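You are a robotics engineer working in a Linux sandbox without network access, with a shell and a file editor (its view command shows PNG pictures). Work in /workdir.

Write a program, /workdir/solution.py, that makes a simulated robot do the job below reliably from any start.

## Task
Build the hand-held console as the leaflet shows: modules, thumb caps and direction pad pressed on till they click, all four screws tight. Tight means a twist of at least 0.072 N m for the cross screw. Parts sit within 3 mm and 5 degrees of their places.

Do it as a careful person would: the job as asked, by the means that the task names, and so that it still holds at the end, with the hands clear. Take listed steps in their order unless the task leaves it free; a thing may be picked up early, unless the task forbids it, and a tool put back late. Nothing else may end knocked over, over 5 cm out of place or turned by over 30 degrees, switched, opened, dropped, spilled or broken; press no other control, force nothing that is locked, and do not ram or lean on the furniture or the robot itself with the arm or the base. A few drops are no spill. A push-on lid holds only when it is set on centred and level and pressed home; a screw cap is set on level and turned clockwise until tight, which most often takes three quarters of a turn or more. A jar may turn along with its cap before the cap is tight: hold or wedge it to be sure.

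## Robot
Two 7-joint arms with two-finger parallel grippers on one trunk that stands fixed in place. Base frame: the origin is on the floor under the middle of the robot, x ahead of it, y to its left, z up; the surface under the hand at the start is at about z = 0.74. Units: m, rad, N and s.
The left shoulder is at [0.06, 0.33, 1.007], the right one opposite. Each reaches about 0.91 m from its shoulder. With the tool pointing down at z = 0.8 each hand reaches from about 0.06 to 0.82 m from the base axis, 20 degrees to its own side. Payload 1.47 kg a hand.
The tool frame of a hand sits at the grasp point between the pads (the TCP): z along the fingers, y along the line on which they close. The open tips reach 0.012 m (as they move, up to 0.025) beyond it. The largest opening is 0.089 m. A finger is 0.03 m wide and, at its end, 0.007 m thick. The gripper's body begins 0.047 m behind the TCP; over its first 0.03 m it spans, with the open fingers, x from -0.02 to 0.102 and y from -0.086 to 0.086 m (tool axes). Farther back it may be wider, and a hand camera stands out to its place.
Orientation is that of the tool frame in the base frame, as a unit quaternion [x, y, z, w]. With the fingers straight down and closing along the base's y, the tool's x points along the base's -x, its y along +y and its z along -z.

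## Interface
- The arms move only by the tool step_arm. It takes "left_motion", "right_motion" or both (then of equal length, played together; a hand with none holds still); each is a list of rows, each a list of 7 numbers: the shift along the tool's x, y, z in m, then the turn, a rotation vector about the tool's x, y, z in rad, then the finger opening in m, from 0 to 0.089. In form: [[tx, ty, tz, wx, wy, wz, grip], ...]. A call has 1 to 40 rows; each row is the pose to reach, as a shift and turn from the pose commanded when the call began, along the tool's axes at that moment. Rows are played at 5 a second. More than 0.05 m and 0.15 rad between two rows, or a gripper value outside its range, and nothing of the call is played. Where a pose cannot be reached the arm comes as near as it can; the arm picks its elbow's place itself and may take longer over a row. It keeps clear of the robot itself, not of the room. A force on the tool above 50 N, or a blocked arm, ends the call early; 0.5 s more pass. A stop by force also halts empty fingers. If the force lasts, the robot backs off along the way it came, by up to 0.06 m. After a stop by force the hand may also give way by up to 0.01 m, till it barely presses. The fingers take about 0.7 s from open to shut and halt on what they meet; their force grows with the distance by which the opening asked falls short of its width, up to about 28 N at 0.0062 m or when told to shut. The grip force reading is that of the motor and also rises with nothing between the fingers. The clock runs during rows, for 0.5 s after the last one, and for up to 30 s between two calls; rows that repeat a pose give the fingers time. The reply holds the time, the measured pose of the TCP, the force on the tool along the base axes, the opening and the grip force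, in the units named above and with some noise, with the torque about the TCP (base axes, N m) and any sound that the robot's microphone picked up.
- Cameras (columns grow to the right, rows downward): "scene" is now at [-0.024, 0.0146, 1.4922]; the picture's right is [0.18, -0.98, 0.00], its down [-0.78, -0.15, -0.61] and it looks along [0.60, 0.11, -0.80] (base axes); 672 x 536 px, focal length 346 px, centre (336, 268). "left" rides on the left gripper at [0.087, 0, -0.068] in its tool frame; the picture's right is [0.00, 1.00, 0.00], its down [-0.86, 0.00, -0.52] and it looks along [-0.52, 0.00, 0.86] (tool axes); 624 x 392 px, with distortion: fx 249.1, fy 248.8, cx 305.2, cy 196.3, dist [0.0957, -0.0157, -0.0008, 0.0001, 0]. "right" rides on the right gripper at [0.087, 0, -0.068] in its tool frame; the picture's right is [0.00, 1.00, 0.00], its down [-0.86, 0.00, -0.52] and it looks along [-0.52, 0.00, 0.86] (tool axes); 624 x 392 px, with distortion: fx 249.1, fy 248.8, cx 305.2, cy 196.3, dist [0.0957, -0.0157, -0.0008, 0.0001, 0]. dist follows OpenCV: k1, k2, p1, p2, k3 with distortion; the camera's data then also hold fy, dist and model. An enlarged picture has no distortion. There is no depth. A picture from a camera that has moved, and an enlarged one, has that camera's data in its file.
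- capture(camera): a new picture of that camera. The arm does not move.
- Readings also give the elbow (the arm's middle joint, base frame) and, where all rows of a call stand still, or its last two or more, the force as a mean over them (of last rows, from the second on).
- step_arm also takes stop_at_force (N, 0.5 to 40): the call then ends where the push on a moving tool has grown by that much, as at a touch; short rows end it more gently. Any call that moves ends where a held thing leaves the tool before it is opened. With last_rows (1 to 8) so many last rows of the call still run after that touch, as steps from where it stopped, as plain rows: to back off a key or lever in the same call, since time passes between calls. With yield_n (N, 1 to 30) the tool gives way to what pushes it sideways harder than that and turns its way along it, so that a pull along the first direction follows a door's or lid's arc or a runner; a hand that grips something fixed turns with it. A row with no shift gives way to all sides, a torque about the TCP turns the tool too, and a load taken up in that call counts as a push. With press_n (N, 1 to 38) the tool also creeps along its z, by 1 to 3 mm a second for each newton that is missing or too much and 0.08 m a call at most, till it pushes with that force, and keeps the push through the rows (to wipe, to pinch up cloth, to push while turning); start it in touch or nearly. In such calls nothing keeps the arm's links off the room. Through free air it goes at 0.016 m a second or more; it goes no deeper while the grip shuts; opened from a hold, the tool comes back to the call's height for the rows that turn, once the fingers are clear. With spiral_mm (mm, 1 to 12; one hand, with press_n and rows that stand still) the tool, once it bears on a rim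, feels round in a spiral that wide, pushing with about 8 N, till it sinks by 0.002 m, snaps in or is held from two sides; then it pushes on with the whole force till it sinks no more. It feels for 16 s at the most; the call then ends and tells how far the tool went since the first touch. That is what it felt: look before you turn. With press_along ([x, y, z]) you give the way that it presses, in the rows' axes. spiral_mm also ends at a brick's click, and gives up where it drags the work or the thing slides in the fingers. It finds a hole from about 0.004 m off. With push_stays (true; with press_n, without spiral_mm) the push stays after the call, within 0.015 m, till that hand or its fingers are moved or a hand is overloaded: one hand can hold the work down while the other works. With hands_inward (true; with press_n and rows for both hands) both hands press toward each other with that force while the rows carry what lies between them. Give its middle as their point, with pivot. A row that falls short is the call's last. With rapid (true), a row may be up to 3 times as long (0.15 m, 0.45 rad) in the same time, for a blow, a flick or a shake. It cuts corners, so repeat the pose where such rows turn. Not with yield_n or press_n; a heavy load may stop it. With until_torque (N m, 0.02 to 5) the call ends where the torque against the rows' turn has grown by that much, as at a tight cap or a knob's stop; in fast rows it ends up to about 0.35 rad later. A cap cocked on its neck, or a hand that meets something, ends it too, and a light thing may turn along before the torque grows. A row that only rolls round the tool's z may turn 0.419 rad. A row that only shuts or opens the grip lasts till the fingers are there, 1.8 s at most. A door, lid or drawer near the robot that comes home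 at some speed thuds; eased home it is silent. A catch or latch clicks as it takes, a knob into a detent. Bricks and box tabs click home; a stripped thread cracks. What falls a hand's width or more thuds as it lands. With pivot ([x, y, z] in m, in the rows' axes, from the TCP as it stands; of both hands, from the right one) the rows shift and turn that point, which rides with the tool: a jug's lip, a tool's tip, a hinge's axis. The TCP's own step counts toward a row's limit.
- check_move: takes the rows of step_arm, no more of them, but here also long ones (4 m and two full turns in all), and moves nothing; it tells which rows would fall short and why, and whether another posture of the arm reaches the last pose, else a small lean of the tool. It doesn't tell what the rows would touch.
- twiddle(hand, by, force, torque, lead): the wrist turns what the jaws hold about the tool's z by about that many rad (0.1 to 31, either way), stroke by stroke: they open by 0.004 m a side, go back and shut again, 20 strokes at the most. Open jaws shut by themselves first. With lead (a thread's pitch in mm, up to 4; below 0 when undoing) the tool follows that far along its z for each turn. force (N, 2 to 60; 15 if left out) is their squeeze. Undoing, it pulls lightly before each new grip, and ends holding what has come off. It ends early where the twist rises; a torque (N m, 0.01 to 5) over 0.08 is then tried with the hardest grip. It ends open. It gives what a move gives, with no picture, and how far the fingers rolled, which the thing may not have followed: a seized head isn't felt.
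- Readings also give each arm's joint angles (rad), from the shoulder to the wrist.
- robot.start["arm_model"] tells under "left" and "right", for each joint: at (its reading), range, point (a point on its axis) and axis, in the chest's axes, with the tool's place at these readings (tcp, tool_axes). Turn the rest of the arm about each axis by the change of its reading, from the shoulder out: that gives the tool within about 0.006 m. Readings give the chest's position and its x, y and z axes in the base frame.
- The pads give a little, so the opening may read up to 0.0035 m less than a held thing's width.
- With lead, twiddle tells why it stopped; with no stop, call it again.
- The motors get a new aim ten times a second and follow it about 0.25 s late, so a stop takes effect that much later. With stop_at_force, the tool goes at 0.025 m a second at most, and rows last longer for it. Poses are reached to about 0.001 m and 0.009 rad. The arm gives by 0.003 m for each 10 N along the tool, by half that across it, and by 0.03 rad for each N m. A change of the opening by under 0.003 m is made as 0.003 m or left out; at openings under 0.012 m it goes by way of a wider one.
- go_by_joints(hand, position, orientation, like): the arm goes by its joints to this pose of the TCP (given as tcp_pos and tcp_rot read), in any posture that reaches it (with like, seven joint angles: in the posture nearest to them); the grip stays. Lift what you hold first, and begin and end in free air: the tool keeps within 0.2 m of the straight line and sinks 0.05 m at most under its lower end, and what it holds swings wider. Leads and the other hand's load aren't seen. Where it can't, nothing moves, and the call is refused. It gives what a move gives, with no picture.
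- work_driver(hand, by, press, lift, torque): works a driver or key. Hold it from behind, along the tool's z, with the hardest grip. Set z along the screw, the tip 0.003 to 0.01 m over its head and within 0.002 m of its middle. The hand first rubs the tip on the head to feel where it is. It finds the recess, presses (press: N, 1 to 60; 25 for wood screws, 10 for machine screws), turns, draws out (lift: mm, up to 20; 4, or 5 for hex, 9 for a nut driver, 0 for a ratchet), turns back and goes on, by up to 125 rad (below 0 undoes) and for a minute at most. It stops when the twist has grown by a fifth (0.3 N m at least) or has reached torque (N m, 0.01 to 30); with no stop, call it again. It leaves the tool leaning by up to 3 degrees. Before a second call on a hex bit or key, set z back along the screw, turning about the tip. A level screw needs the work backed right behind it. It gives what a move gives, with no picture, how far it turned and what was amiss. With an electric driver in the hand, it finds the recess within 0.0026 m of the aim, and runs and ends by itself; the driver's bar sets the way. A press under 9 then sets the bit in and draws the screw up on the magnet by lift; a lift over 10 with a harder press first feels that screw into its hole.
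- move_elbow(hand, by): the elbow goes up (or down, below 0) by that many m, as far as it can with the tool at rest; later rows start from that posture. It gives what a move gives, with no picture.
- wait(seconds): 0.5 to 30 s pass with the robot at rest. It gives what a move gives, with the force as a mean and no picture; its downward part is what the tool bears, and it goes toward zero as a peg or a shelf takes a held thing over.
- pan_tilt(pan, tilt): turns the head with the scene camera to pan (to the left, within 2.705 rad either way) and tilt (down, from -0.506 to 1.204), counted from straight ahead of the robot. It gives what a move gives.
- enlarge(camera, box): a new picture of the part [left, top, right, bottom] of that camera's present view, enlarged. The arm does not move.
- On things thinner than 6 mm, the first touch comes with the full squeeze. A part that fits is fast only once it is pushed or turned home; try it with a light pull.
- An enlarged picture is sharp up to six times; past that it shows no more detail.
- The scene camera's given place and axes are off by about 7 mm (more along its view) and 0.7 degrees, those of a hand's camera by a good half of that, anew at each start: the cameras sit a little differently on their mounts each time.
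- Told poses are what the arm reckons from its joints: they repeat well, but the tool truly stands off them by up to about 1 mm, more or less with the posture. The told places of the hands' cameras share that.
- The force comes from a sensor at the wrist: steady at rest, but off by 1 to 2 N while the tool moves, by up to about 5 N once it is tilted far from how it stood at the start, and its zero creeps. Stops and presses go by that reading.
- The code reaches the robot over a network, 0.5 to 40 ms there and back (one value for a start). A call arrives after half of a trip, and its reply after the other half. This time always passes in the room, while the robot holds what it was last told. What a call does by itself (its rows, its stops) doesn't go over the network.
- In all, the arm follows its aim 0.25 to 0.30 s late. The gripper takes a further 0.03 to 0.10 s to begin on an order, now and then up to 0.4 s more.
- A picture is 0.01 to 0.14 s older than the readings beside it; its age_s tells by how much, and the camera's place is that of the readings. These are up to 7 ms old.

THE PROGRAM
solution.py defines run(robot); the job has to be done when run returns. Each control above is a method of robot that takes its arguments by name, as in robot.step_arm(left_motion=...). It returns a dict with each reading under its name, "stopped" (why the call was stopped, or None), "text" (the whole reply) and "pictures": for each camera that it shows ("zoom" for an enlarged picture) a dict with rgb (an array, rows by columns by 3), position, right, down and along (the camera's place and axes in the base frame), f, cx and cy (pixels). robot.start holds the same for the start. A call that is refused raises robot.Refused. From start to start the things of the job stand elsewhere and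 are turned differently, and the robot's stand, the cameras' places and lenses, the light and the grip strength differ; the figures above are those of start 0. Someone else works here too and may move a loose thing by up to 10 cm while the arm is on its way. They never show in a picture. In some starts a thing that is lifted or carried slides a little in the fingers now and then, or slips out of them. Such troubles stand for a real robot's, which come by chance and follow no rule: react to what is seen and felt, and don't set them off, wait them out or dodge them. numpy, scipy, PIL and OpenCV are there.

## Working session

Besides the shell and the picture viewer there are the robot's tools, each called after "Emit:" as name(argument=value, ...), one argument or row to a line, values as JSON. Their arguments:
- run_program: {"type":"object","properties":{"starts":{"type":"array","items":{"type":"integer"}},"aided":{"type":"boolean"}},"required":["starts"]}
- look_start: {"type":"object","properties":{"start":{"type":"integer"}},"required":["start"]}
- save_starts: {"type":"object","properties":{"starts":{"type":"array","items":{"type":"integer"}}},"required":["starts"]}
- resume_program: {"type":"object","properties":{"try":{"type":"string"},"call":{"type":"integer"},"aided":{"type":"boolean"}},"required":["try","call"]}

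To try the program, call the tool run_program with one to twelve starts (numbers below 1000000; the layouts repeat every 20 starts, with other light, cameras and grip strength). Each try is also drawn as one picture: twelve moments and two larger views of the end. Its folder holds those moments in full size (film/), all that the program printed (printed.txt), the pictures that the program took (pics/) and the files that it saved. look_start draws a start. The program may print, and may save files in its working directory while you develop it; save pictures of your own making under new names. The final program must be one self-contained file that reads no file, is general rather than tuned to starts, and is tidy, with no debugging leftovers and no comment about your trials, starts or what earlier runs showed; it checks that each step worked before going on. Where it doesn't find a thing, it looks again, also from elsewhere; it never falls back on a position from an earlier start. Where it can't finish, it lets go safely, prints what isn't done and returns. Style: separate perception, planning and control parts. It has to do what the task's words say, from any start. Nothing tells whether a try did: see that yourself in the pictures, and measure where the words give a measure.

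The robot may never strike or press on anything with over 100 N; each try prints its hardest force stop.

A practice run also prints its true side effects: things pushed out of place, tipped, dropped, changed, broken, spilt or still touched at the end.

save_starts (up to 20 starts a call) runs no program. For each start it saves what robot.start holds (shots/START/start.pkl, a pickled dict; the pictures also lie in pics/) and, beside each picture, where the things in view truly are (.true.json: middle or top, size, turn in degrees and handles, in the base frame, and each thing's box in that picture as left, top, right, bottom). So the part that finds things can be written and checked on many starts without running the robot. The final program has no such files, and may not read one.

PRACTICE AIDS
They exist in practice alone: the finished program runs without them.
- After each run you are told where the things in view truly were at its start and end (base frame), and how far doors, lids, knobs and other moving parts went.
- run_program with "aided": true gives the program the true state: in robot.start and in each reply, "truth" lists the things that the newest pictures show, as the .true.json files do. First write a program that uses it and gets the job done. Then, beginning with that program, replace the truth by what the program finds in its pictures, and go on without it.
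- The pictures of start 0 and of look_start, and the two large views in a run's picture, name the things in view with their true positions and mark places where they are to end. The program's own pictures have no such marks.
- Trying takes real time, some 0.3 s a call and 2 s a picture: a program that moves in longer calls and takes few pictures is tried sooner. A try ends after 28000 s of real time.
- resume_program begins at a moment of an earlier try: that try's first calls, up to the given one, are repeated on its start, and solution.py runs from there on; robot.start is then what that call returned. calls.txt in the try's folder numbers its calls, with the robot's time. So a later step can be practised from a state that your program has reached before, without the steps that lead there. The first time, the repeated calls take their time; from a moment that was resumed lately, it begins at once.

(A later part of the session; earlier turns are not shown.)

```bash
cd /workdir && cat src/g_job.py
```

```text
# ======================================================================== the job: looking

class Lookout:
    """Moves the cameras to where they are needed, and keeps what they have shown."""

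    def __init__(self, robot, hands, room, console, planner):
        self.robot, self.hands, self.room, self.console, self.planner = robot, hands, room, console, planner
        self.head = Camera(robot, "scene", robot.start["pictures"]["scene"])
        self.survey = None
        self.taken, self.refuted, self.landmarks, self.last_seen = [], [], [], {}

    def use(self, hand):
        for other in self.hands:
            if other is not hand:
                other.park()
        return hand

    def look_over_bench(self, pan=0.1):
        for hand in self.hands:
            hand.park()
        self.robot.pan_tilt(pan=pan, tilt=0.88)
        mount = head_mount(self.landmarks)
        camera = View(self.robot.capture(camera="scene")["pictures"]["scene"], mount).camera
        area = np.array([(x, y, BENCH) for x in (0.2, 0.94) for y in (-0.5, 0.7)])
        pictures = self.head.pictures(camera, area, 0.7 * MM, 8)
        self.survey = Survey([View(picture, mount) for picture in pictures], BENCH)
        self.taken = []
        foot = self.survey.leaflet()
        if foot is not None:
            self.room.foot, self.room.half_width = shift(-0.004 if len(self.landmarks) > 3 else -0.009) @ foot, 0.225

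    def candidates(self, shape):
        survey = self.survey
        points = survey.plan.points
        allowed = (points[..., 0] < 0.9) & (points[..., 1] < 0.6) & (points[..., 1] > -0.47)
        allowed &= ~survey.covered_by(LEAFLET, shift(0.02) @ self.room.foot, 0.012)
        for hand in self.hands:
            sight = np.cross(hand.arm.shoulder - survey.plan.eye, unit(points - survey.plan.eye))
            allowed &= np.linalg.norm(sight, axis=2) > SHOULDER_RADIUS
        if self.console.pose is not None and shape is not BACK:
            allowed &= ~survey.covered_by(BACK, self.console.pose, 0)
        for place in [place for kind, place in self.taken if kind is shape]:
            allowed &= ~survey.covered_by(shape, place, 8 * MM)
        rated = [(rating * 0.4 ** sum(kind is shape and apart(pose, place) < 0.015 for kind, place in self.refuted), pose)
                 for rating, pose in survey.candidates(shape, allowed)]
        return [pose for _, pose in sorted(rated, key=lambda entry: -entry[0])]

    def as_surveyed(self, shape, pose):
        """Where the head camera shows a part that a hand's camera has found at this pose."""
        return track(shape, flat(*pose[:2, 3], BENCH, yaw_of(pose)), self.survey.views, 0.03).pose

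    def hover_over(self, point, distance):
        """Brings a hand's camera over the point. Returns the hand, or None where none gets there."""
        way = self.planner.viewpoint(point, distance, self.hands)
        if np.isinf(way.cost):
            return None
        hand = self.use(way.hand)
        hand.rise()
        if hand.load is None:
            hand.opening = WIDE_OPEN
        hand.travel(way.goal)
        if hand.load is None and hand.width < WIDE_OPEN - 0.005:
            hand.set_fingers(WIDE_OPEN)
        return hand

    def inspect(self, shape, guess, doubt, astray=False):
        """Looks closely for the part near a guessed pose. Returns None where it is not there.

        A part that has gone `astray` may lie askew, in the console or on top of something; that takes two looks.
        """
        area = square_round(shift(z=0.025 * astray) @ guess, shape.radius + doubt)
        hand = self.hover_over(area.mean(axis=0), max(0.19, 1.9 * (shape.radius + doubt)))
        if hand is None:
            return None
        step, leaning = float(np.clip(shape.radius / 60, 0.35 * MM, 1.5 * MM)), leaning_of(shape, astray)
        wide = hand.photograph(area, step / 2, 2)
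        rests = shape.rests if hand.calibrated else np.linspace(-0.008, 0.008, 4)
        if astray:
            rests = np.array([0, PLATE]) if shape is LYING_SCREW else np.linspace(0, PLATE, 8)
            hand.travel(self.planner.first_within_reach(
                hand, [hand.pose @ shift(*aside) for aside in ((0, 0.045), (0, -0.045), (0.04, 0))]))
            wide += hand.photograph(area, step / 2, 2)
        rated = recognise(shape, wide, guess[:2, 3] - doubt, guess[:2, 3] + doubt, hand.bench + rests, step, leaning)
        poses = [result.pose for rating, result in rated if rating > 0.3 and not self.console.holds(shape, result.pose)]
        if not poses:
            return None
        views = hand.photograph(bounds(shape, poses[0], 0.004), 0.15 * MM, 3) + (wide if astray else [])
        rating, result = best_turn(shape, poses[0], views, wide, step, leaning)
        on_bench = not self.console.beneath(result.pose)
        if rating < (0.75 if shape is LYING_SCREW and not on_bench else 0.55):
            return None
        return Found(shape, result.pose, Clutter(wide, shape, result.pose, hand.bench) if on_bench else None)

    def find_console(self):
        """Looks for the console round its last place, first from afar and then closely. A fallen part may hide it."""
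        shell = self.console.top_shell()
        before = self.console.pose_of(shell)
        guesses = search(shell, self.survey.views, before[:2, 3] - 0.13, before[:2, 3] + 0.13, before[2, 3], 2.5 * MM,
                         yaw_of(before) + np.arange(-1.5, 1.5, 0.02), 2)
        for _, guess in guesses[:1] + [(0, levelled(before))] + guesses[1:]:
            hand = self.hover_over(guess[:3, 3], 0.26)
            if hand is not None:
                views = hand.photograph(bounds(shell, guess, 0.025), 0.3 * MM, 3)
                result = track(shell, guess, views, 0.025, self.console.blockers(but=shell))
                if result.quality > 0.55:
                    self.console.correct(shell, result.pose)
                    break

    def search_console(self, shape):
        """Looks for a part that has fallen into the console or onto it."""
        looks = (self.inspect(shape, self.console.pose @ shift(x), 0.052, astray=True) for x in (0, -0.078, 0.078))
        return next(filter(None, looks), None) if self.console.fitted else None

    def search_behind_console(self, shape):
        """Looks along the strip of bench that the console hides from the head camera."""
        if not self.console.fitted:
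            return None
        centre = self.console.pose[:3, 3]
        rim = [(x, y, 0) for x in (-0.13, -0.065, 0, 0.065, 0.13) for y in (-0.08, 0.08)]
        rim += [(x, y, 0) for x in (-0.145, 0.145) for y in (-0.03, 0.03)]
        sight = unit((centre - self.survey.plan.eye) * [1, 1, 0])
        looks = (self.inspect(shape, flat(*point[:2], BENCH, 0), 0.04) for point in apply(self.console.pose, rim)
                 if self.console.beneath(frame(None, point - 0.05 * sight), 0.012))
        return next(filter(None, looks), None)

    def find_again(self, shape, place):
        """Looks for a part that has lain, or has left the fingers, about there."""
        place = flat(*place[:2, 3], BENCH, yaw_of(place))
        found = None if self.console.beneath(place) else self.inspect(shape, place, 0.03)
        found = found or self.inspect(shape, place, 0.035, astray=True)
        return found or (self.search_console(shape) if self.console.beneath(place, 0.03) else None)

    def find_on_bench(self, shape):
        """Looks over the bench, with the head turned several ways, until a close look confirms the part."""
        for pan in (-0.15, 0.35, 0.1):
            for guess in self.candidates(shape)[:3]:
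                found = self.inspect(shape, guess, 0.045 if shape is BACK else 0.028)
                if found is not None:
                    view = self.survey.views[0]
                    if shape.radius > 0.012:
                        self.landmarks.append((view.told, apply(inverse(view.camera), guess[:3, 3]), found.pose[:3, 3]))
                    return found
                self.refuted.append((shape, guess))
            self.look_over_bench(pan)
        return None

    def find(self, shape):
        """Finds a loose part, wherever it is."""
        place = self.last_seen.pop(shape, None)
        found = None if place is None else self.find_again(shape, place)
        if found is None:
            if place is not None or (shape is LYING_SCREW and any(kind is not shape for kind, _ in self.taken)):
                self.look_over_bench()
            found = self.find_on_bench(shape) or self.search_behind_console(shape) or self.search_console(shape)
        if found is None:
            raise Setback(f"no {shape.name} is to be seen")
        return found

    def calibrate(self, hand, pose):
        """Finds how the hand's camera sits, by looking at the back shell from many sides. Returns the shell's pose."""
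        self.use(hand).set_fingers(WIDE_OPEN)
        poses = self.planner.calibration_poses(hand, pose)
        if len(poses) < 3:
            raise Setback("the back shell cannot be seen from enough sides")
        sightings = []
        for tool in poses:
            try:
                hand.travel(tool)
            except Setback:
                continue
            views = hand.photograph(bounds(BACK, pose, 0.008), 0.2 * MM, 3)
            doubt = 0.014 if len(sightings) < 3 else 0.005
            result = track(BACK, pose, views, doubt, rises=np.arange(0.001 - doubt, doubt, 0.004))
            result = fit(BACK, result.pose, views, [0.005] * 3 + [0.02] * 3, np.array([1.5, 1, 0.6, 0.4]) * MM)
            if result.quality > 0.7:
                sightings.append((views[0].told, hand.mount, result))
                hand.mount, pose, misses = camera_mount(sightings)
        if len(sightings) < min(5, len(poses)) or np.median(misses) > 1.2 * MM:
            hand.mount = np.eye(4)
            raise Setback("the looks at the back shell do not agree")
        hand.bench, hand.calibrated = pose[2, 3], True
        return pose

    def sight_loose(self, hand, shape, pose):
        """Measures a part that lies within a few millimetres of the pose. Returns its pose and the pictures."""
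        views = hand.photograph(bounds(shape, pose, 0.008), most=2)
        blockers = self.console.blockers()
        if tilt_of(pose) > 0.06:
            result = settle_fit(shape, pose, views, 0.003, 0.06, blockers)
        else:
            result = track(shape, levelled(pose), views, 0.006, blockers)
        if result.quality < 0.5:
            raise Setback(f"the {shape.name} is no longer where it was")
        return result.pose, views

    def sight_again(self, hand, shape, pose, earlier):
        """Sharpens a part's pose by a second look from another place."""
        views = hand.photograph(bounds(shape, pose, 0.003), most=2)
        blockers = self.console.blockers()
        pose = settle_fit(shape, pose, earlier + views, 1 * MM, 0.02, blockers).pose
        if settle_fit(shape, pose, views, 0.6 * MM, blockers=blockers).quality < 0.4:
            raise Setback(f"the {shape.name} is no longer where it was")
        return pose

    def sight_load(self, hand, sure=True):
        """Measures how the part sits between the fingers. Unless it has to be `sure`, a poor look is let pass."""
        load = hand.load
        views = hand.photograph(bounds(load.shape, hand.pose @ load.hold, 0.005), most=3)
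        result = held_fit(load.shape, load.hold, hand.pose, views)
        if result.quality >= 0.45:
            load.hold = inverse(hand.pose) @ result.pose
        elif sure:
            raise Setback(f"the {load.shape.name} does not sit in the fingers as it should")

    def sight_offered(self, hand, giver, driver, from_behind):
        """Measures where the screwdriver is that the other hand holds out at about this pose."""
        views = hand.photograph(bounds(LYING_DRIVER, driver @ inverse(LYING_DRIVER.own), 0.005), most=3)
        for view in views:
            view.covers.append((gripper_solids(giver.width), giver.pose))
        if from_behind:
            result = blade_fit(driver, views, 6 * MM, swinging=False)
        else:
            result = fit(DRIVER, driver, views, [0.003] * 3 + [0.005, 0.005, 1e-4], np.geomspace(5 * MM, 0.6 * MM, 6))
        if result.quality < 0.45:
            raise Setback("the screwdriver is not where the other hand holds it out")
        return result.pose

    def photograph_seat(self, hand, step):
        seat = self.console.pose @ step.seat
        reach = max(0.05, step.shape.radius + 0.015)
        points = bounds(step.guide, self.console.pose_of(step.guide), 0.003)
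        views = hand.photograph(seat[:3, 3] + np.clip(points - seat[:3, 3], -reach, reach), most=3)
        if hand.load is not None:
            for view in views:
                view.covers.append((hand.load.shape.solids, hand.pose @ hand.load.hold))
        return views

    def sight_console(self, guide, views, doubt):
        """Corrects the console's pose by one of its parts."""
        before, blockers = self.console.pose_of(guide), self.console.blockers(but=guide)
        if doubt > 1.5 * MM:
            result = track(guide, levelled(before), views, doubt, blockers)
        else:
            result = settle_fit(guide, before, views, doubt, 0.004, blockers)
        if result.quality < 0.45:
            raise Setback("the console is no longer where it was")
        self.console.correct(guide, result.pose)

    def sight_seated(self, hand, step):
        """Looks from two places whether the part is in its seat. Returns its pose, or else None."""
        console, body = self.console, step.shape.body
        tool, views = hand.pose, []
        hand.opening = WIDE_OPEN
        for backs in ((0,), (0.07, 0.04, 0.02, -0.03)):
            hand.travel(self.planner.first_within_reach(hand, [shift(z=0.015) @ tool @ shift(-back) for back in backs]))
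            views += hand.photograph(bounds(body, console.pose @ step.seat, 0.03), most=2)
        if body is not FRONT:
            blockers = console.blockers(but=step.guide) + [(body.solids, console.pose @ step.seat)]
            guide = track(step.guide, levelled(console.pose_of(step.guide)), views, 0.008, blockers)
            if guide.quality < 0.45:
                return None
            console.correct(step.guide, guide.pose)
        result = seated_fit(body, console.pose @ step.seat, views, console.blockers(), step.slack)
        miss = untwist(inverse(console.pose @ step.seat) @ result.pose)
        print("seated", body.name, miss * 1e3, round(result.quality, 2))
        level = miss[2] < step.slack + 1 * MM and np.linalg.norm(miss[3:5]) < (0.2 if body is SCREW else 0.04 if step.snug else 0.07)
        return result.pose if result.quality > 0.5 and level and np.linalg.norm(miss[:2]) < 2.8 * MM else None

    def recheck_seat(self, step):
        """Looks whether a part that was last seen near its seat has ended in it. Returns the hand that looked, and the pose."""
        seat, place = self.console.pose @ step.seat, self.last_seen.get(step.shape)
< truncated lines 273-452 >
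...art until it rests, and pushes one that has to click. Tells whether it went in."""
        def short():
            return hand.pose[2, 3] - target[2, 3]
        free, is_screw = hand.rest(), step.shape is LYING_SCREW
        leading = apply(LYING_SCREW.own, [(0, 0, SCREW_TIP)]) if is_screw else corners_of(step.shape)[::2] * 0.7
        hand.settle(shift(z=step.entry + 0.0025) @ target, apply(hand.load.hold, leading))
        for attempt in range(3):
            before = short()
            if step.snug and attempt:
                hand.feel_in()
            else:
                hand.feel_down(before + (-0.003 if step.shape is FRONT else 0.0015), *((1.5, 0.4 * MM) if is_screw else ()))
                if step.snug:
                    hand.press(step.forces[:1])
            hand.rest()
            print("short by", round(1e3 * short(), 2))
            if self.clicked(step):
                return True
            if short() < step.slack or (before - short() < 0.4 * MM and attempt >= step.snug):
                break
        if short() >= (step.entry - 1 * MM if step.snug else step.slack) and not hand.tug(free):
            return False
        return not step.forces or hand.press(step.forces) or not step.snug

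    def press_home(self, hand, step, pose):
        """Presses on the part's top with the shut fingers. Tells whether that ends at the height it should."""
        yaw = yaw_of(pose) + wrap(yaw_of(hand.pose) - yaw_of(pose), np.pi) if step.snug else yaw_of(hand.pose)
        tool = flat(*apply(pose, step.crown), yaw) @ DOWN @ shift(z=-finger_reach(0))
        hand.set_fingers(0)
        hand.travel(shift(z=0.012) @ tool)
        hand.feel_down(0.02, pace=1 * MM)
        hand.press((10, 18) if self.clicked(step) else (10, 18, 26, 34))
        miss = hand.lowest_point() - apply(self.console.pose @ step.seat, step.crown)[2]
        print("crown", miss * 1e3)
        hand.withdraw()
        return abs(miss) < 2 * MM

    def bring(self, step):
        """Fetches the part and leaves it in its seat. Returns the hand and the part's pose."""
        way = self.fetch(step)
        hand, seat = way.hand, inverse(self.console.pose) @ way.goal
        self.snaps_before[step] = self.snaps()
        across = (seat @ way.grip.tool)[:3, 1]
        nudges = [shift(*(x * np.cross(UP, across) + y * across) * MM) for x, y in self.NUDGES]
        if not any(self.lower(hand, step, self.offer(hand, step, nudge @ seat)) for nudge in nudges):
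            hand.arm.barred.append(hand.pose)
            raise Setback(f"the {step.shape.name} does not go into its place")
        pose = self.lookout.last_seen[step.shape] = hand.pose @ hand.load.hold
        hand.let_go(way.grip.width + RELEASE)
        hand.withdraw()
        return hand, pose

    def install(self, step):
        """Fits the step's part. One that an earlier try has left in its seat stays there, unless it would not click."""
        hand, pose = self.lookout.recheck_seat(step) if step in self.snaps_before else (None, None)
        fast = hand is not None and self.clicked(step)
        if pose is None:
            hand, pose = (hand, self.console.pose @ step.seat) if fast else self.bring(step)
        if step.forces and not self.clicked(step):
            self.press_home(hand, step, pose)
            if not self.clicked(step):
                del self.snaps_before[step]
                raise Setback(f"the {step.shape.name} does not click home")
        sits = self.lookout.sight_seated(hand, step) is not None
        if not sits and not (step.forces and self.press_home(hand, step, self.console.pose @ step.seat)):
            if fast:
                del self.snaps_before[step]
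            raise Setback(f"the {step.shape.name} does not sit in its place")
        self.console.fitted.append((step.shape.body, step.seat))
        self.lookout.last_seen.pop(step.shape)


class Fastener:
    """Works with the screwdriver. One hand takes it by the neck, the other takes it over from behind and drives."""

    def __init__(self, hands, console, planner, lookout, handler):
        self.hands, self.console, self.planner, self.lookout, self.handler = hands, console, planner, lookout, handler
        self.home = self.beside = self.driving = None
        self.begun = set()

    def holder(self):
        return next((hand for hand in self.hands if hand.load is not None and hand.load.shape is LYING_DRIVER), None)

    def pick_up(self, hands, home):
        """Takes the screwdriver from the bench with one of the hands, so that it can be laid at its `home`."""
        found = self.lookout.find(LYING_DRIVER)
        self.home = found.pose if self.home is None else self.home
        way = self.planner.choose(found, [(0, self.home if home else found.pose)], LOOSE_GRIPS[LYING_DRIVER],
                                  self.planner.bench_cost, hands)
        if np.isinf(way.cost):
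            raise Setback("no hand reaches the screwdriver")
        self.handler.pick(LYING_DRIVER, way)
        way.hand.set_fingers(0)

    def take_from_behind(self):
        """Returns the hand that drives, with the screwdriver in it."""
        if self.holder() is None:
            self.driving = self.planner.driving_hand()
            self.pick_up([hand for hand in self.hands if hand is not self.driving], home=False)
        giver = self.holder()
        if giver is not self.driving:
            self.lookout.use(giver)
            self.lookout.sight_load(giver)
            self.beside = inverse(spun(giver.load.hold @ LYING_DRIVER.own, UP))
            giver.travel(self.planner.meeting(giver, self.driving, self.beside) @ self.beside)
            self.lookout.sight_load(giver)
            driver = spun(giver.pose @ giver.load.hold @ LYING_DRIVER.own, giver.pose[:3, 2])
            self.handler.pass_over(giver, self.driving, driver, FROM_BEHIND, HANDLE_WIDTH)
        return self.lookout.use(self.driving)

    def hover(self, hand, step, x, y, height):
        """Brings the tip over a point of the console, measuring both on the way."""
        def target(rise):
            point = apply(self.console.pose, (x, y, height + rise))
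            way = self.planner.upright(hand, point, tip_of(hand.load))
            if np.isinf(way.cost):
                raise Setback("the screwdriver does not reach the screw")
            return way.goal
        for rise, doubt, play in ((0.014, 0.008, 6 * MM), (0.002, 0.003, 0)):
            hand.travel(target(rise))
            self.lookout.sight_console(FRONT, self.lookout.photograph_seat(hand, step), doubt)
            self.lookout.sight_blade(hand, play)
        hand.settle(target(0), [tip_of(hand.load)], 0.5 * MM)

    def feel_plate(self, hand, step):
        """Touches the front shell beside the screw. Returns the height of the tip at the touch."""
        self.hover(hand, step, step.seat[0, 3] * 0.87, step.seat[1, 3], PLATE + 0.009)
        hand.rest()
        if not hand.feel_down(0.02, 2):
            raise Setback("the screwdriver's tip does not meet the front shell")
        touch = apply(hand.pose, tip_of(hand.load))
        error = apply(inverse(self.console.pose), touch)[2] - PLATE
        hand.load.hold = shift(z=error) @ hand.load.hold
        hand.lift(0.017)
        return touch[2] - error

    def tighten(self, step):
        """Drives a screw until it bears the proof torque. The tip in a seated screw is level with the shell's face."""
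        def height():
            return apply(hand.pose, tip_of(hand.load))[2] - plate
        hand = self.take_from_behind()
        plate = self.feel_plate(hand, step)
        self.hover(hand, step, *step.seat[:2, 3], PLATE + 0.014)
        hand.rest()
        on_head = hand.feel_down(height() + 1.5 * MM, 2)
        print("head at", round(height() * 1e3, 1))
        beside = height() < 2.5 * MM and step not in self.begun
        hand.lift(0.006)
        if not on_head:
            raise Undone(step)
        if beside:
            raise Setback("the screwdriver's tip misses the screw")
        self.begun.add(step)
        tight = hand.drive(tip_of(hand.load), plate)
        seated = height() < 2.6 * MM
        print("driven", tight, round(height() * 1e3, 1), tip_of(hand.load) * 1e3)
        hand.roll(tip_of(hand.load), -0.1, back=3 * MM)
        hand.lift(0.025)
        if not (tight and seated):
            raise Setback("the screw is not driven home")

    def put_back(self):
        if self.holder() is None:
            self.pick_up(self.hands, home=True)
        elif self.holder() is self.driving and self.beside is not None:
            giver, taker = self.driving, next(hand for hand in self.hands if hand is not self.driving)
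            self.lookout.use(giver).travel(self.planner.meeting(taker, giver, self.beside) @ FROM_BEHIND)
            self.lookout.sight_blade(giver)
            driver = spun(giver.pose @ giver.load.hold @ LYING_DRIVER.own, giver.pose[:3, 0])
            self.handler.pass_over(giver, taker, driver, self.beside, giver.load.grip.width + 1 * MM)
            own = taker.load.hold @ LYING_DRIVER.own
            wanted = inverse(taker.load.grip.tool) @ LYING_DRIVER.own
            taker.load.hold = spun(own, wanted[:3, 0]) @ inverse(LYING_DRIVER.own)
        self.beside = None
        self.handler.put_down(self.holder(), self.home)
        found = self.lookout.find(LYING_DRIVER)
        if apart(found.pose, self.home) > 0.025 or abs(wrap(yaw_of(found.pose) - yaw_of(self.home))) > 0.3:
            raise Setback("the screwdriver does not lie in its place")


# ======================================================================== the job: the order of work

class Workshop:
    """Builds the console step by step, and takes stock and tries again after a setback."""

    TRIES = 5

    def __init__(self, robot):
        self.robot = robot
        room = Room()
        self.hands = [Hand(robot, side, room) for side in ("left", "right")]
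        self.console = Console()
        self.planner = Planner(self.hands, room, self.console)
        self.lookout = Lookout(robot, self.hands, room, self.console, self.planner)
        self.handler = Handler(self.planner, self.lookout)
        self.fitter = Fitter(self.console, self.planner, self.lookout, self.handler)
        self.fastener = Fastener(self.hands, self.console, self.planner, self.lookout, self.handler)

    def set_up(self):
        """Learns how the cameras sit, and lays the back shell where both hands can work on it."""
        lookout, (left, right) = self.lookout, self.hands
        self.console.pose, self.console.fitted = None, []
        if lookout.survey is None:
            lookout.look_over_bench()
        found = lookout.find(BACK)
        if not left.calibrated:
            found.pose = lookout.calibrate(left, found.pose)
        seen_at = lookout.as_surveyed(BACK, found.pose)
        spot = work_spot(lookout.survey, seen_at, [hand.arm.shoulder for hand in self.hands])
        if not np.allclose(spot, levelled(seen_at)):
            spot = flat(*(spot[:3, 3] + found.pose[:3, 3] - seen_at[:3, 3]),
                        yaw_of(found.pose) + wrap(yaw_of(spot) - yaw_of(seen_at)))
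            way = self.planner.choose(found, [(0, spot)], LOOSE_GRIPS[BACK], self.planner.bench_cost, [left])
            if np.isfinite(way.cost):
                self.handler.pick(BACK, way)
                self.handler.put_down(left, spot)
                found = lookout.find(BACK)
        self.console.pose = lookout.calibrate(right, found.pose)
        self.console.fitted = [(BACK, np.eye(4))]
        lookout.look_over_bench()

    def fitting(self, steps):
        return [(f"fit the {step.shape.name}", self.fitter.install, [step]) for step in steps]

    def driver_back(self):
        return "put the screwdriver back", self.fastener.put_back, []

    def tasks(self):
        """What is to be done, in the leaflet's order: each a name, an action and its arguments."""
        return ([("lay out the back shell", self.set_up, [])] + self.fitting(INNER_STEPS + SCREW_STEPS)
                + [("tighten a screw", self.fastener.tighten, [step]) for step in SCREW_STEPS]
                + [self.driver_back()] + self.fitting(OUTER_STEPS))

    def clear_hands(self):
        """Opens fingers that hold nothing to be kept, and lifts both hands."""
        for hand in self.hands:
            if not hand.parked:
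                if hand.load is None:
                    hand.set_fingers(max(hand.opening, hand.width + 8 * MM))
                    hand.withdraw()
                hand.rise()

    def take_stock(self):
        """Looks at the bench and the console afresh, and lays a held part aside."""
        self.clear_hands()
        self.lookout.look_over_bench()
        if self.console.pose is not None:
            self.lookout.find_console()
        for hand in self.hands:
            if hand.load is not None and hand.load.shape is not LYING_DRIVER:
                self.handler.put_down(hand, self.planner.aside(hand, self.lookout.survey))

    def persist(self, action, arguments):
        """Tells whether the action succeeded within a few tries."""
        for hand in self.hands:
            hand.arm.barred.clear()
        for attempt in range(self.TRIES):
            try:
                if attempt:
                    self.take_stock()
                action(*arguments)
                return True
            except (Setback, self.robot.Refused) as trouble:
                print(f"setback: {trouble}")
                if isinstance(trouble, Slip):
                    self.lookout.last_seen[trouble.shape] = trouble.pose
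        return False

    def work_through(self, tasks):
        """Does the tasks in turn, fitting anew a part that has left its seat. Returns those that are not done."""
        for _ in range(self.TRIES):
            try:
                while tasks and self.persist(*tasks[0][1:]):
                    tasks = tasks[1:]
                break
            except Undone as undone:
                print(f"setback: {undone}")
                self.console.remove(undone.step)
                self.lookout.last_seen[undone.step.shape] = self.console.pose @ undone.step.seat
                tasks = [self.driver_back()] + self.fitting([undone.step]) + tasks
        return tasks

    def stand_down(self):
        """Lays down whatever is still held and takes the hands clear."""
        if self.fastener.holder() is not None:
            self.persist(self.fastener.put_back, [])
        if any(hand.load is not None for hand in self.hands):
            self.persist(self.take_stock, [])
        self.persist(self.clear_hands, [])
        for hand in self.hands:
            self.persist(hand.park, [])


def run(robot):
    shop = Workshop(robot)
    left_over = shop.work_through(shop.tasks())
    shop.stand_down()
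    print("Not done: " + "; ".join(name for name, _, _ in left_over) if left_over else "The console is built.")
```

```bash
cd /workdir && sed -n 270,455p src/g_job.py
```

```text
    def recheck_seat(self, step):
        """Looks whether a part that was last seen near its seat has ended in it. Returns the hand that looked, and the pose."""
        seat, place = self.console.pose @ step.seat, self.last_seen.get(step.shape)
        if place is None or apart(place, seat) > 0.04:
            return None, None
        hand = self.hover_over(seat[:3, 3], max(0.17, 1.7 * step.shape.radius))
        return hand, None if hand is None else self.sight_seated(hand, step)

    def sight_blade(self, hand, doubt=6 * MM):
        """Measures how the screwdriver that is held from behind sits in the hand."""
        own = hand.load.hold @ LYING_DRIVER.own
        views = hand.photograph(square_round(hand.pose @ own @ shift(z=DRIVER_TIP), 0.025), 0.1 * MM)
        result = blade_fit(hand.pose @ own, views, doubt, swinging=True)
        if result.quality < 0.5:
            raise Setback("the screwdriver does not sit in the fingers as it should")
        hand.load.hold = inverse(hand.pose) @ result.pose @ inverse(LYING_DRIVER.own)


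# ======================================================================== the job: handling

class Handler:
    """Takes things up, lays them down and passes the screwdriver from hand to hand."""

    def __init__(self, planner, lookout):
        self.planner, self.lookout = planner, lookout

    def pick(self, shape, way):
        """Takes the part, after a last look from the side of the fingers and from just above it."""
        hand, grip, lookout = way.hand, way.grip, self.lookout
        lookout.last_seen[shape] = way.start
        lookout.use(hand).rise()
        hand.opening = grip.opening
        lift = shift(z=max(0.0, shape.size[2] - grip.tips) + 0.012)
        hand.travel(self.planner.first_within_reach(
            hand, [lift @ way.start @ grip.tool @ shift(-back, 0, -0.02) for back in (0.05, 0.025, 0)]))
        if abs(hand.width - grip.opening) > 3 * MM:
            hand.set_fingers(grip.opening)
        pose, views = lookout.sight_loose(hand, shape, way.start)
        hand.travel(lift @ pose @ grip.tool)
        pose = lookout.sight_again(hand, shape, pose, views)
        grasp = pose @ grip.tool
        self.planner.failed_grasps.append(grasp)
        if grip.slant:
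            lift = shift(*-lift[2, 3] / abs(grasp[2, 2]) * grasp[:3, 2])
        hand.settle(lift @ grasp, tolerance=0.4 * MM)
        touches = not hand.glide(shift(z=1.5 * MM * grip.bearing) @ grasp, 1.5 * MM, stop_at_force=3.5)
        if hand.pose[2, 3] - grasp[2, 3] > max(1.2 * MM, 3.2 * MM - grip.tips) and touches:
            raise Setback(f"the fingers met something beside the {shape.name}")
        if shape is LYING_SCREW and (touches or hand.feel_down(4 * MM)):
            pose, touches = shift(z=hand.lowest_point() - pose[2, 3]) @ pose, True
        if grip.bearing:
            hand.feel_down(3.5 * MM, 1.5, 0.4 * MM)
            pose = shift(z=hand.lowest_point() - grip.tips - pose[2, 3]) @ pose
        elif touches:
            hand.lift(1 * MM)
        else:
            hand.settle(grasp, tolerance=0.7 * MM)
        hand.close_on(grip.width)
        least = SHANK_WIDTH if shape is LYING_SCREW and grip.slant > 0.2 else grip.width
        if not least - 3.6 * MM < hand.width < grip.width + 2.5 * MM:
            raise Setback(f"the fingers did not close on the {shape.name}")
        hold, width = inverse(hand.pose) @ pose, hand.width
        hold[1, 3] = inverse(grip.tool)[1, 3]
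        if not hand.lift(0.006, 2 * MM, stop_at_force=8):
            raise Setback(f"the {shape.name} does not come away")
        self.planner.failed_grasps.pop()
        hand.load = Load(shape, hold, width, grip, pose)
        lookout.taken.append((shape, pose))
        hand.check_load()
        hand.rise()

    def put_down(self, hand, pose):
        """Sets the held part on the bench."""
        load = hand.load
        pose = flat(*pose[:2, 3], hand.bench, yaw_of(pose))
        self.lookout.use(hand).travel(hand.raised(pose @ inverse(load.hold)))
        self.lookout.sight_load(hand, sure=False)
        hand.travel(shift(z=0.02) @ pose @ inverse(load.hold))
        hand.feel_down(0.024, pace=1 * MM)
        self.lookout.last_seen[load.shape] = hand.pose @ load.hold
        hand.let_go(load.grip.opening)
        hand.withdraw()

    def pass_over(self, giver, taker, driver, tool, width):
        """Passes the screwdriver, which the giver holds at the pose `driver`, to a hand that takes it at `tool`."""
        taker.opening = width + 0.028
        taker.travel(driver @ tool @ shift(z=-0.1))
        taker.set_fingers(taker.opening)
        try:
            for back in (0.1, 0.06):
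                taker.glide(driver @ tool @ shift(z=-back), 0.01)
                driver = self.lookout.sight_offered(taker, giver, driver, from_behind=tool is FROM_BEHIND)
            if not taker.glide(driver @ tool, 0.005, stop_at_force=4):
                raise Setback("the hand met something as it reached for the screwdriver")
            taker.set_fingers(0)
            if abs(taker.width - width) > 4 * MM:
                raise Setback("the fingers did not close on the screwdriver")
        except Setback:
            taker.let_go(width + 0.028)
            taker.back_off(0.09, 0.01)
            raise
        hold = inverse(taker.pose) @ driver @ inverse(LYING_DRIVER.own)
        load = Load(LYING_DRIVER, hold, taker.width, giver.load.grip, giver.load.source)
        giver.let_go(giver.width + 0.025)
        giver.back_off(0.08, 0.01)
        taker.load = load
        giver.park()


class Fitter:
    """Brings parts to their seats in the console."""

    NUDGES = [(0, 0), (0, 0), (0.9, 0), (-0.9, 0), (0, 0.7), (0, -0.7)]

    def __init__(self, console, planner, lookout, handler):
        self.console, self.planner, self.lookout, self.handler = console, planner, lookout, handler
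        self.snaps_before = {}

    def snaps(self):
        return sum(hand.snaps for hand in self.planner.hands)

    def clicked(self, step):
        return bool(step.forces) and self.snaps() > self.snaps_before[step]

    def fetch(self, step):
        """Takes up the step's part so that it can be fitted, by way of a place on the bench if need be."""
        for last in (False, False, True):
            found = self.lookout.find(step.shape)
            way = self.planner.to_seat(step, found)
            if way.cost > 4 and not last:
                self.lookout.look_over_bench()
                relay = self.planner.to_relay(step, found, self.lookout.survey)
                if relay.cost + 1 < way.cost:
                    self.handler.pick(step.shape, relay)
                    self.handler.put_down(relay.hand, relay.goal)
                    continue
            if np.isinf(way.cost):
                self.lookout.refuted.append((step.shape, found.pose))
                raise Setback(f"no hand can bring the {step.shape.name} to its place")
            self.handler.pick(step.shape, way)
            return way

    def offer(self, hand, step, seat):
        """Brings the held part close over its seat, measuring both on the way. Returns the tool's pose at the seat."""
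        def target():
            return self.console.pose @ seat @ inverse(hand.load.hold)
        lookout = self.lookout
        asides = {FRONT: [(0, 0.1), (0, -0.1), (0, 0.06), (0, -0.06)],
                  LYING_SCREW: [(-0.025, 0, -0.09), (-0.015, 0, -0.06), (0, 0, -0.03)]
                  }.get(step.shape, [(-0.06, 0), (-0.04, 0), (-0.02, 0)])
        hand.travel(self.planner.first_within_reach(
            hand, [shift(z=step.entry + 0.03) @ target() @ shift(*aside) for aside in asides + [(0, 0)]]))
        lookout.sight_load(hand)
        views = lookout.photograph_seat(hand, step)
        lookout.sight_console(step.guide, views, 0.006)
        opening, planned = hand.load.grip.width + RELEASE, self.console.pose @ seat @ hand.load.grip.tool
        if self.planner.cramp(target(), opening) > max(1.8, self.planner.cramp(planned, opening) + 1):
            raise Setback(f"the {step.shape.name} has slid in the fingers")
        hand.travel(shift(z=step.entry + (0.008 if step.shape is LYING_SCREW else 0.005)) @ target())
        lookout.sight_load(hand)
        lookout.sight_console(step.guide, views + lookout.photograph_seat(hand, step), 0.8 * MM)
        if step.shape is LYING_SCREW:
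            self.gauge_screw(hand, step)
        return target()

    def gauge_screw(self, hand, step):
        """Touches the front shell with the held screw. That tells how far from the camera it is, which pictures do not."""
        inward = -unit(self.console.pose[:3, :2] @ step.seat[:2, 3])
        hand.glide(shift(*7 * MM * inward) @ hand.aim)
        hand.rest()
        if not hand.feel_down(0.013, 1.5, 0.5 * MM):
            raise Setback("the screw does not meet the front shell")
        hand.rest()
        tip = apply(hand.load.hold @ LYING_SCREW.own, (0, 0, SCREW_TIP))
        sight = tip - CAMERA[:3, 3]
        error = apply(inverse(self.console.pose) @ hand.pose, tip)[2] - PLATE
        print("gauge", error * 1e3)
        hand.load.hold = shift(*-sight * error / (hand.pose[2, :3] @ sight)) @ hand.load.hold
        hand.lift(0.004)
        self.lookout.sight_load(hand)

    def lower(self, hand, step, target):
        """Lowers the held part until it rests, and pushes one that has to click. Tells whether it went in."""
        def short():
            return hand.pose[2, 3] - target[2, 3]
        free, is_screw = hand.rest(), step.shape is LYING_SCREW
```

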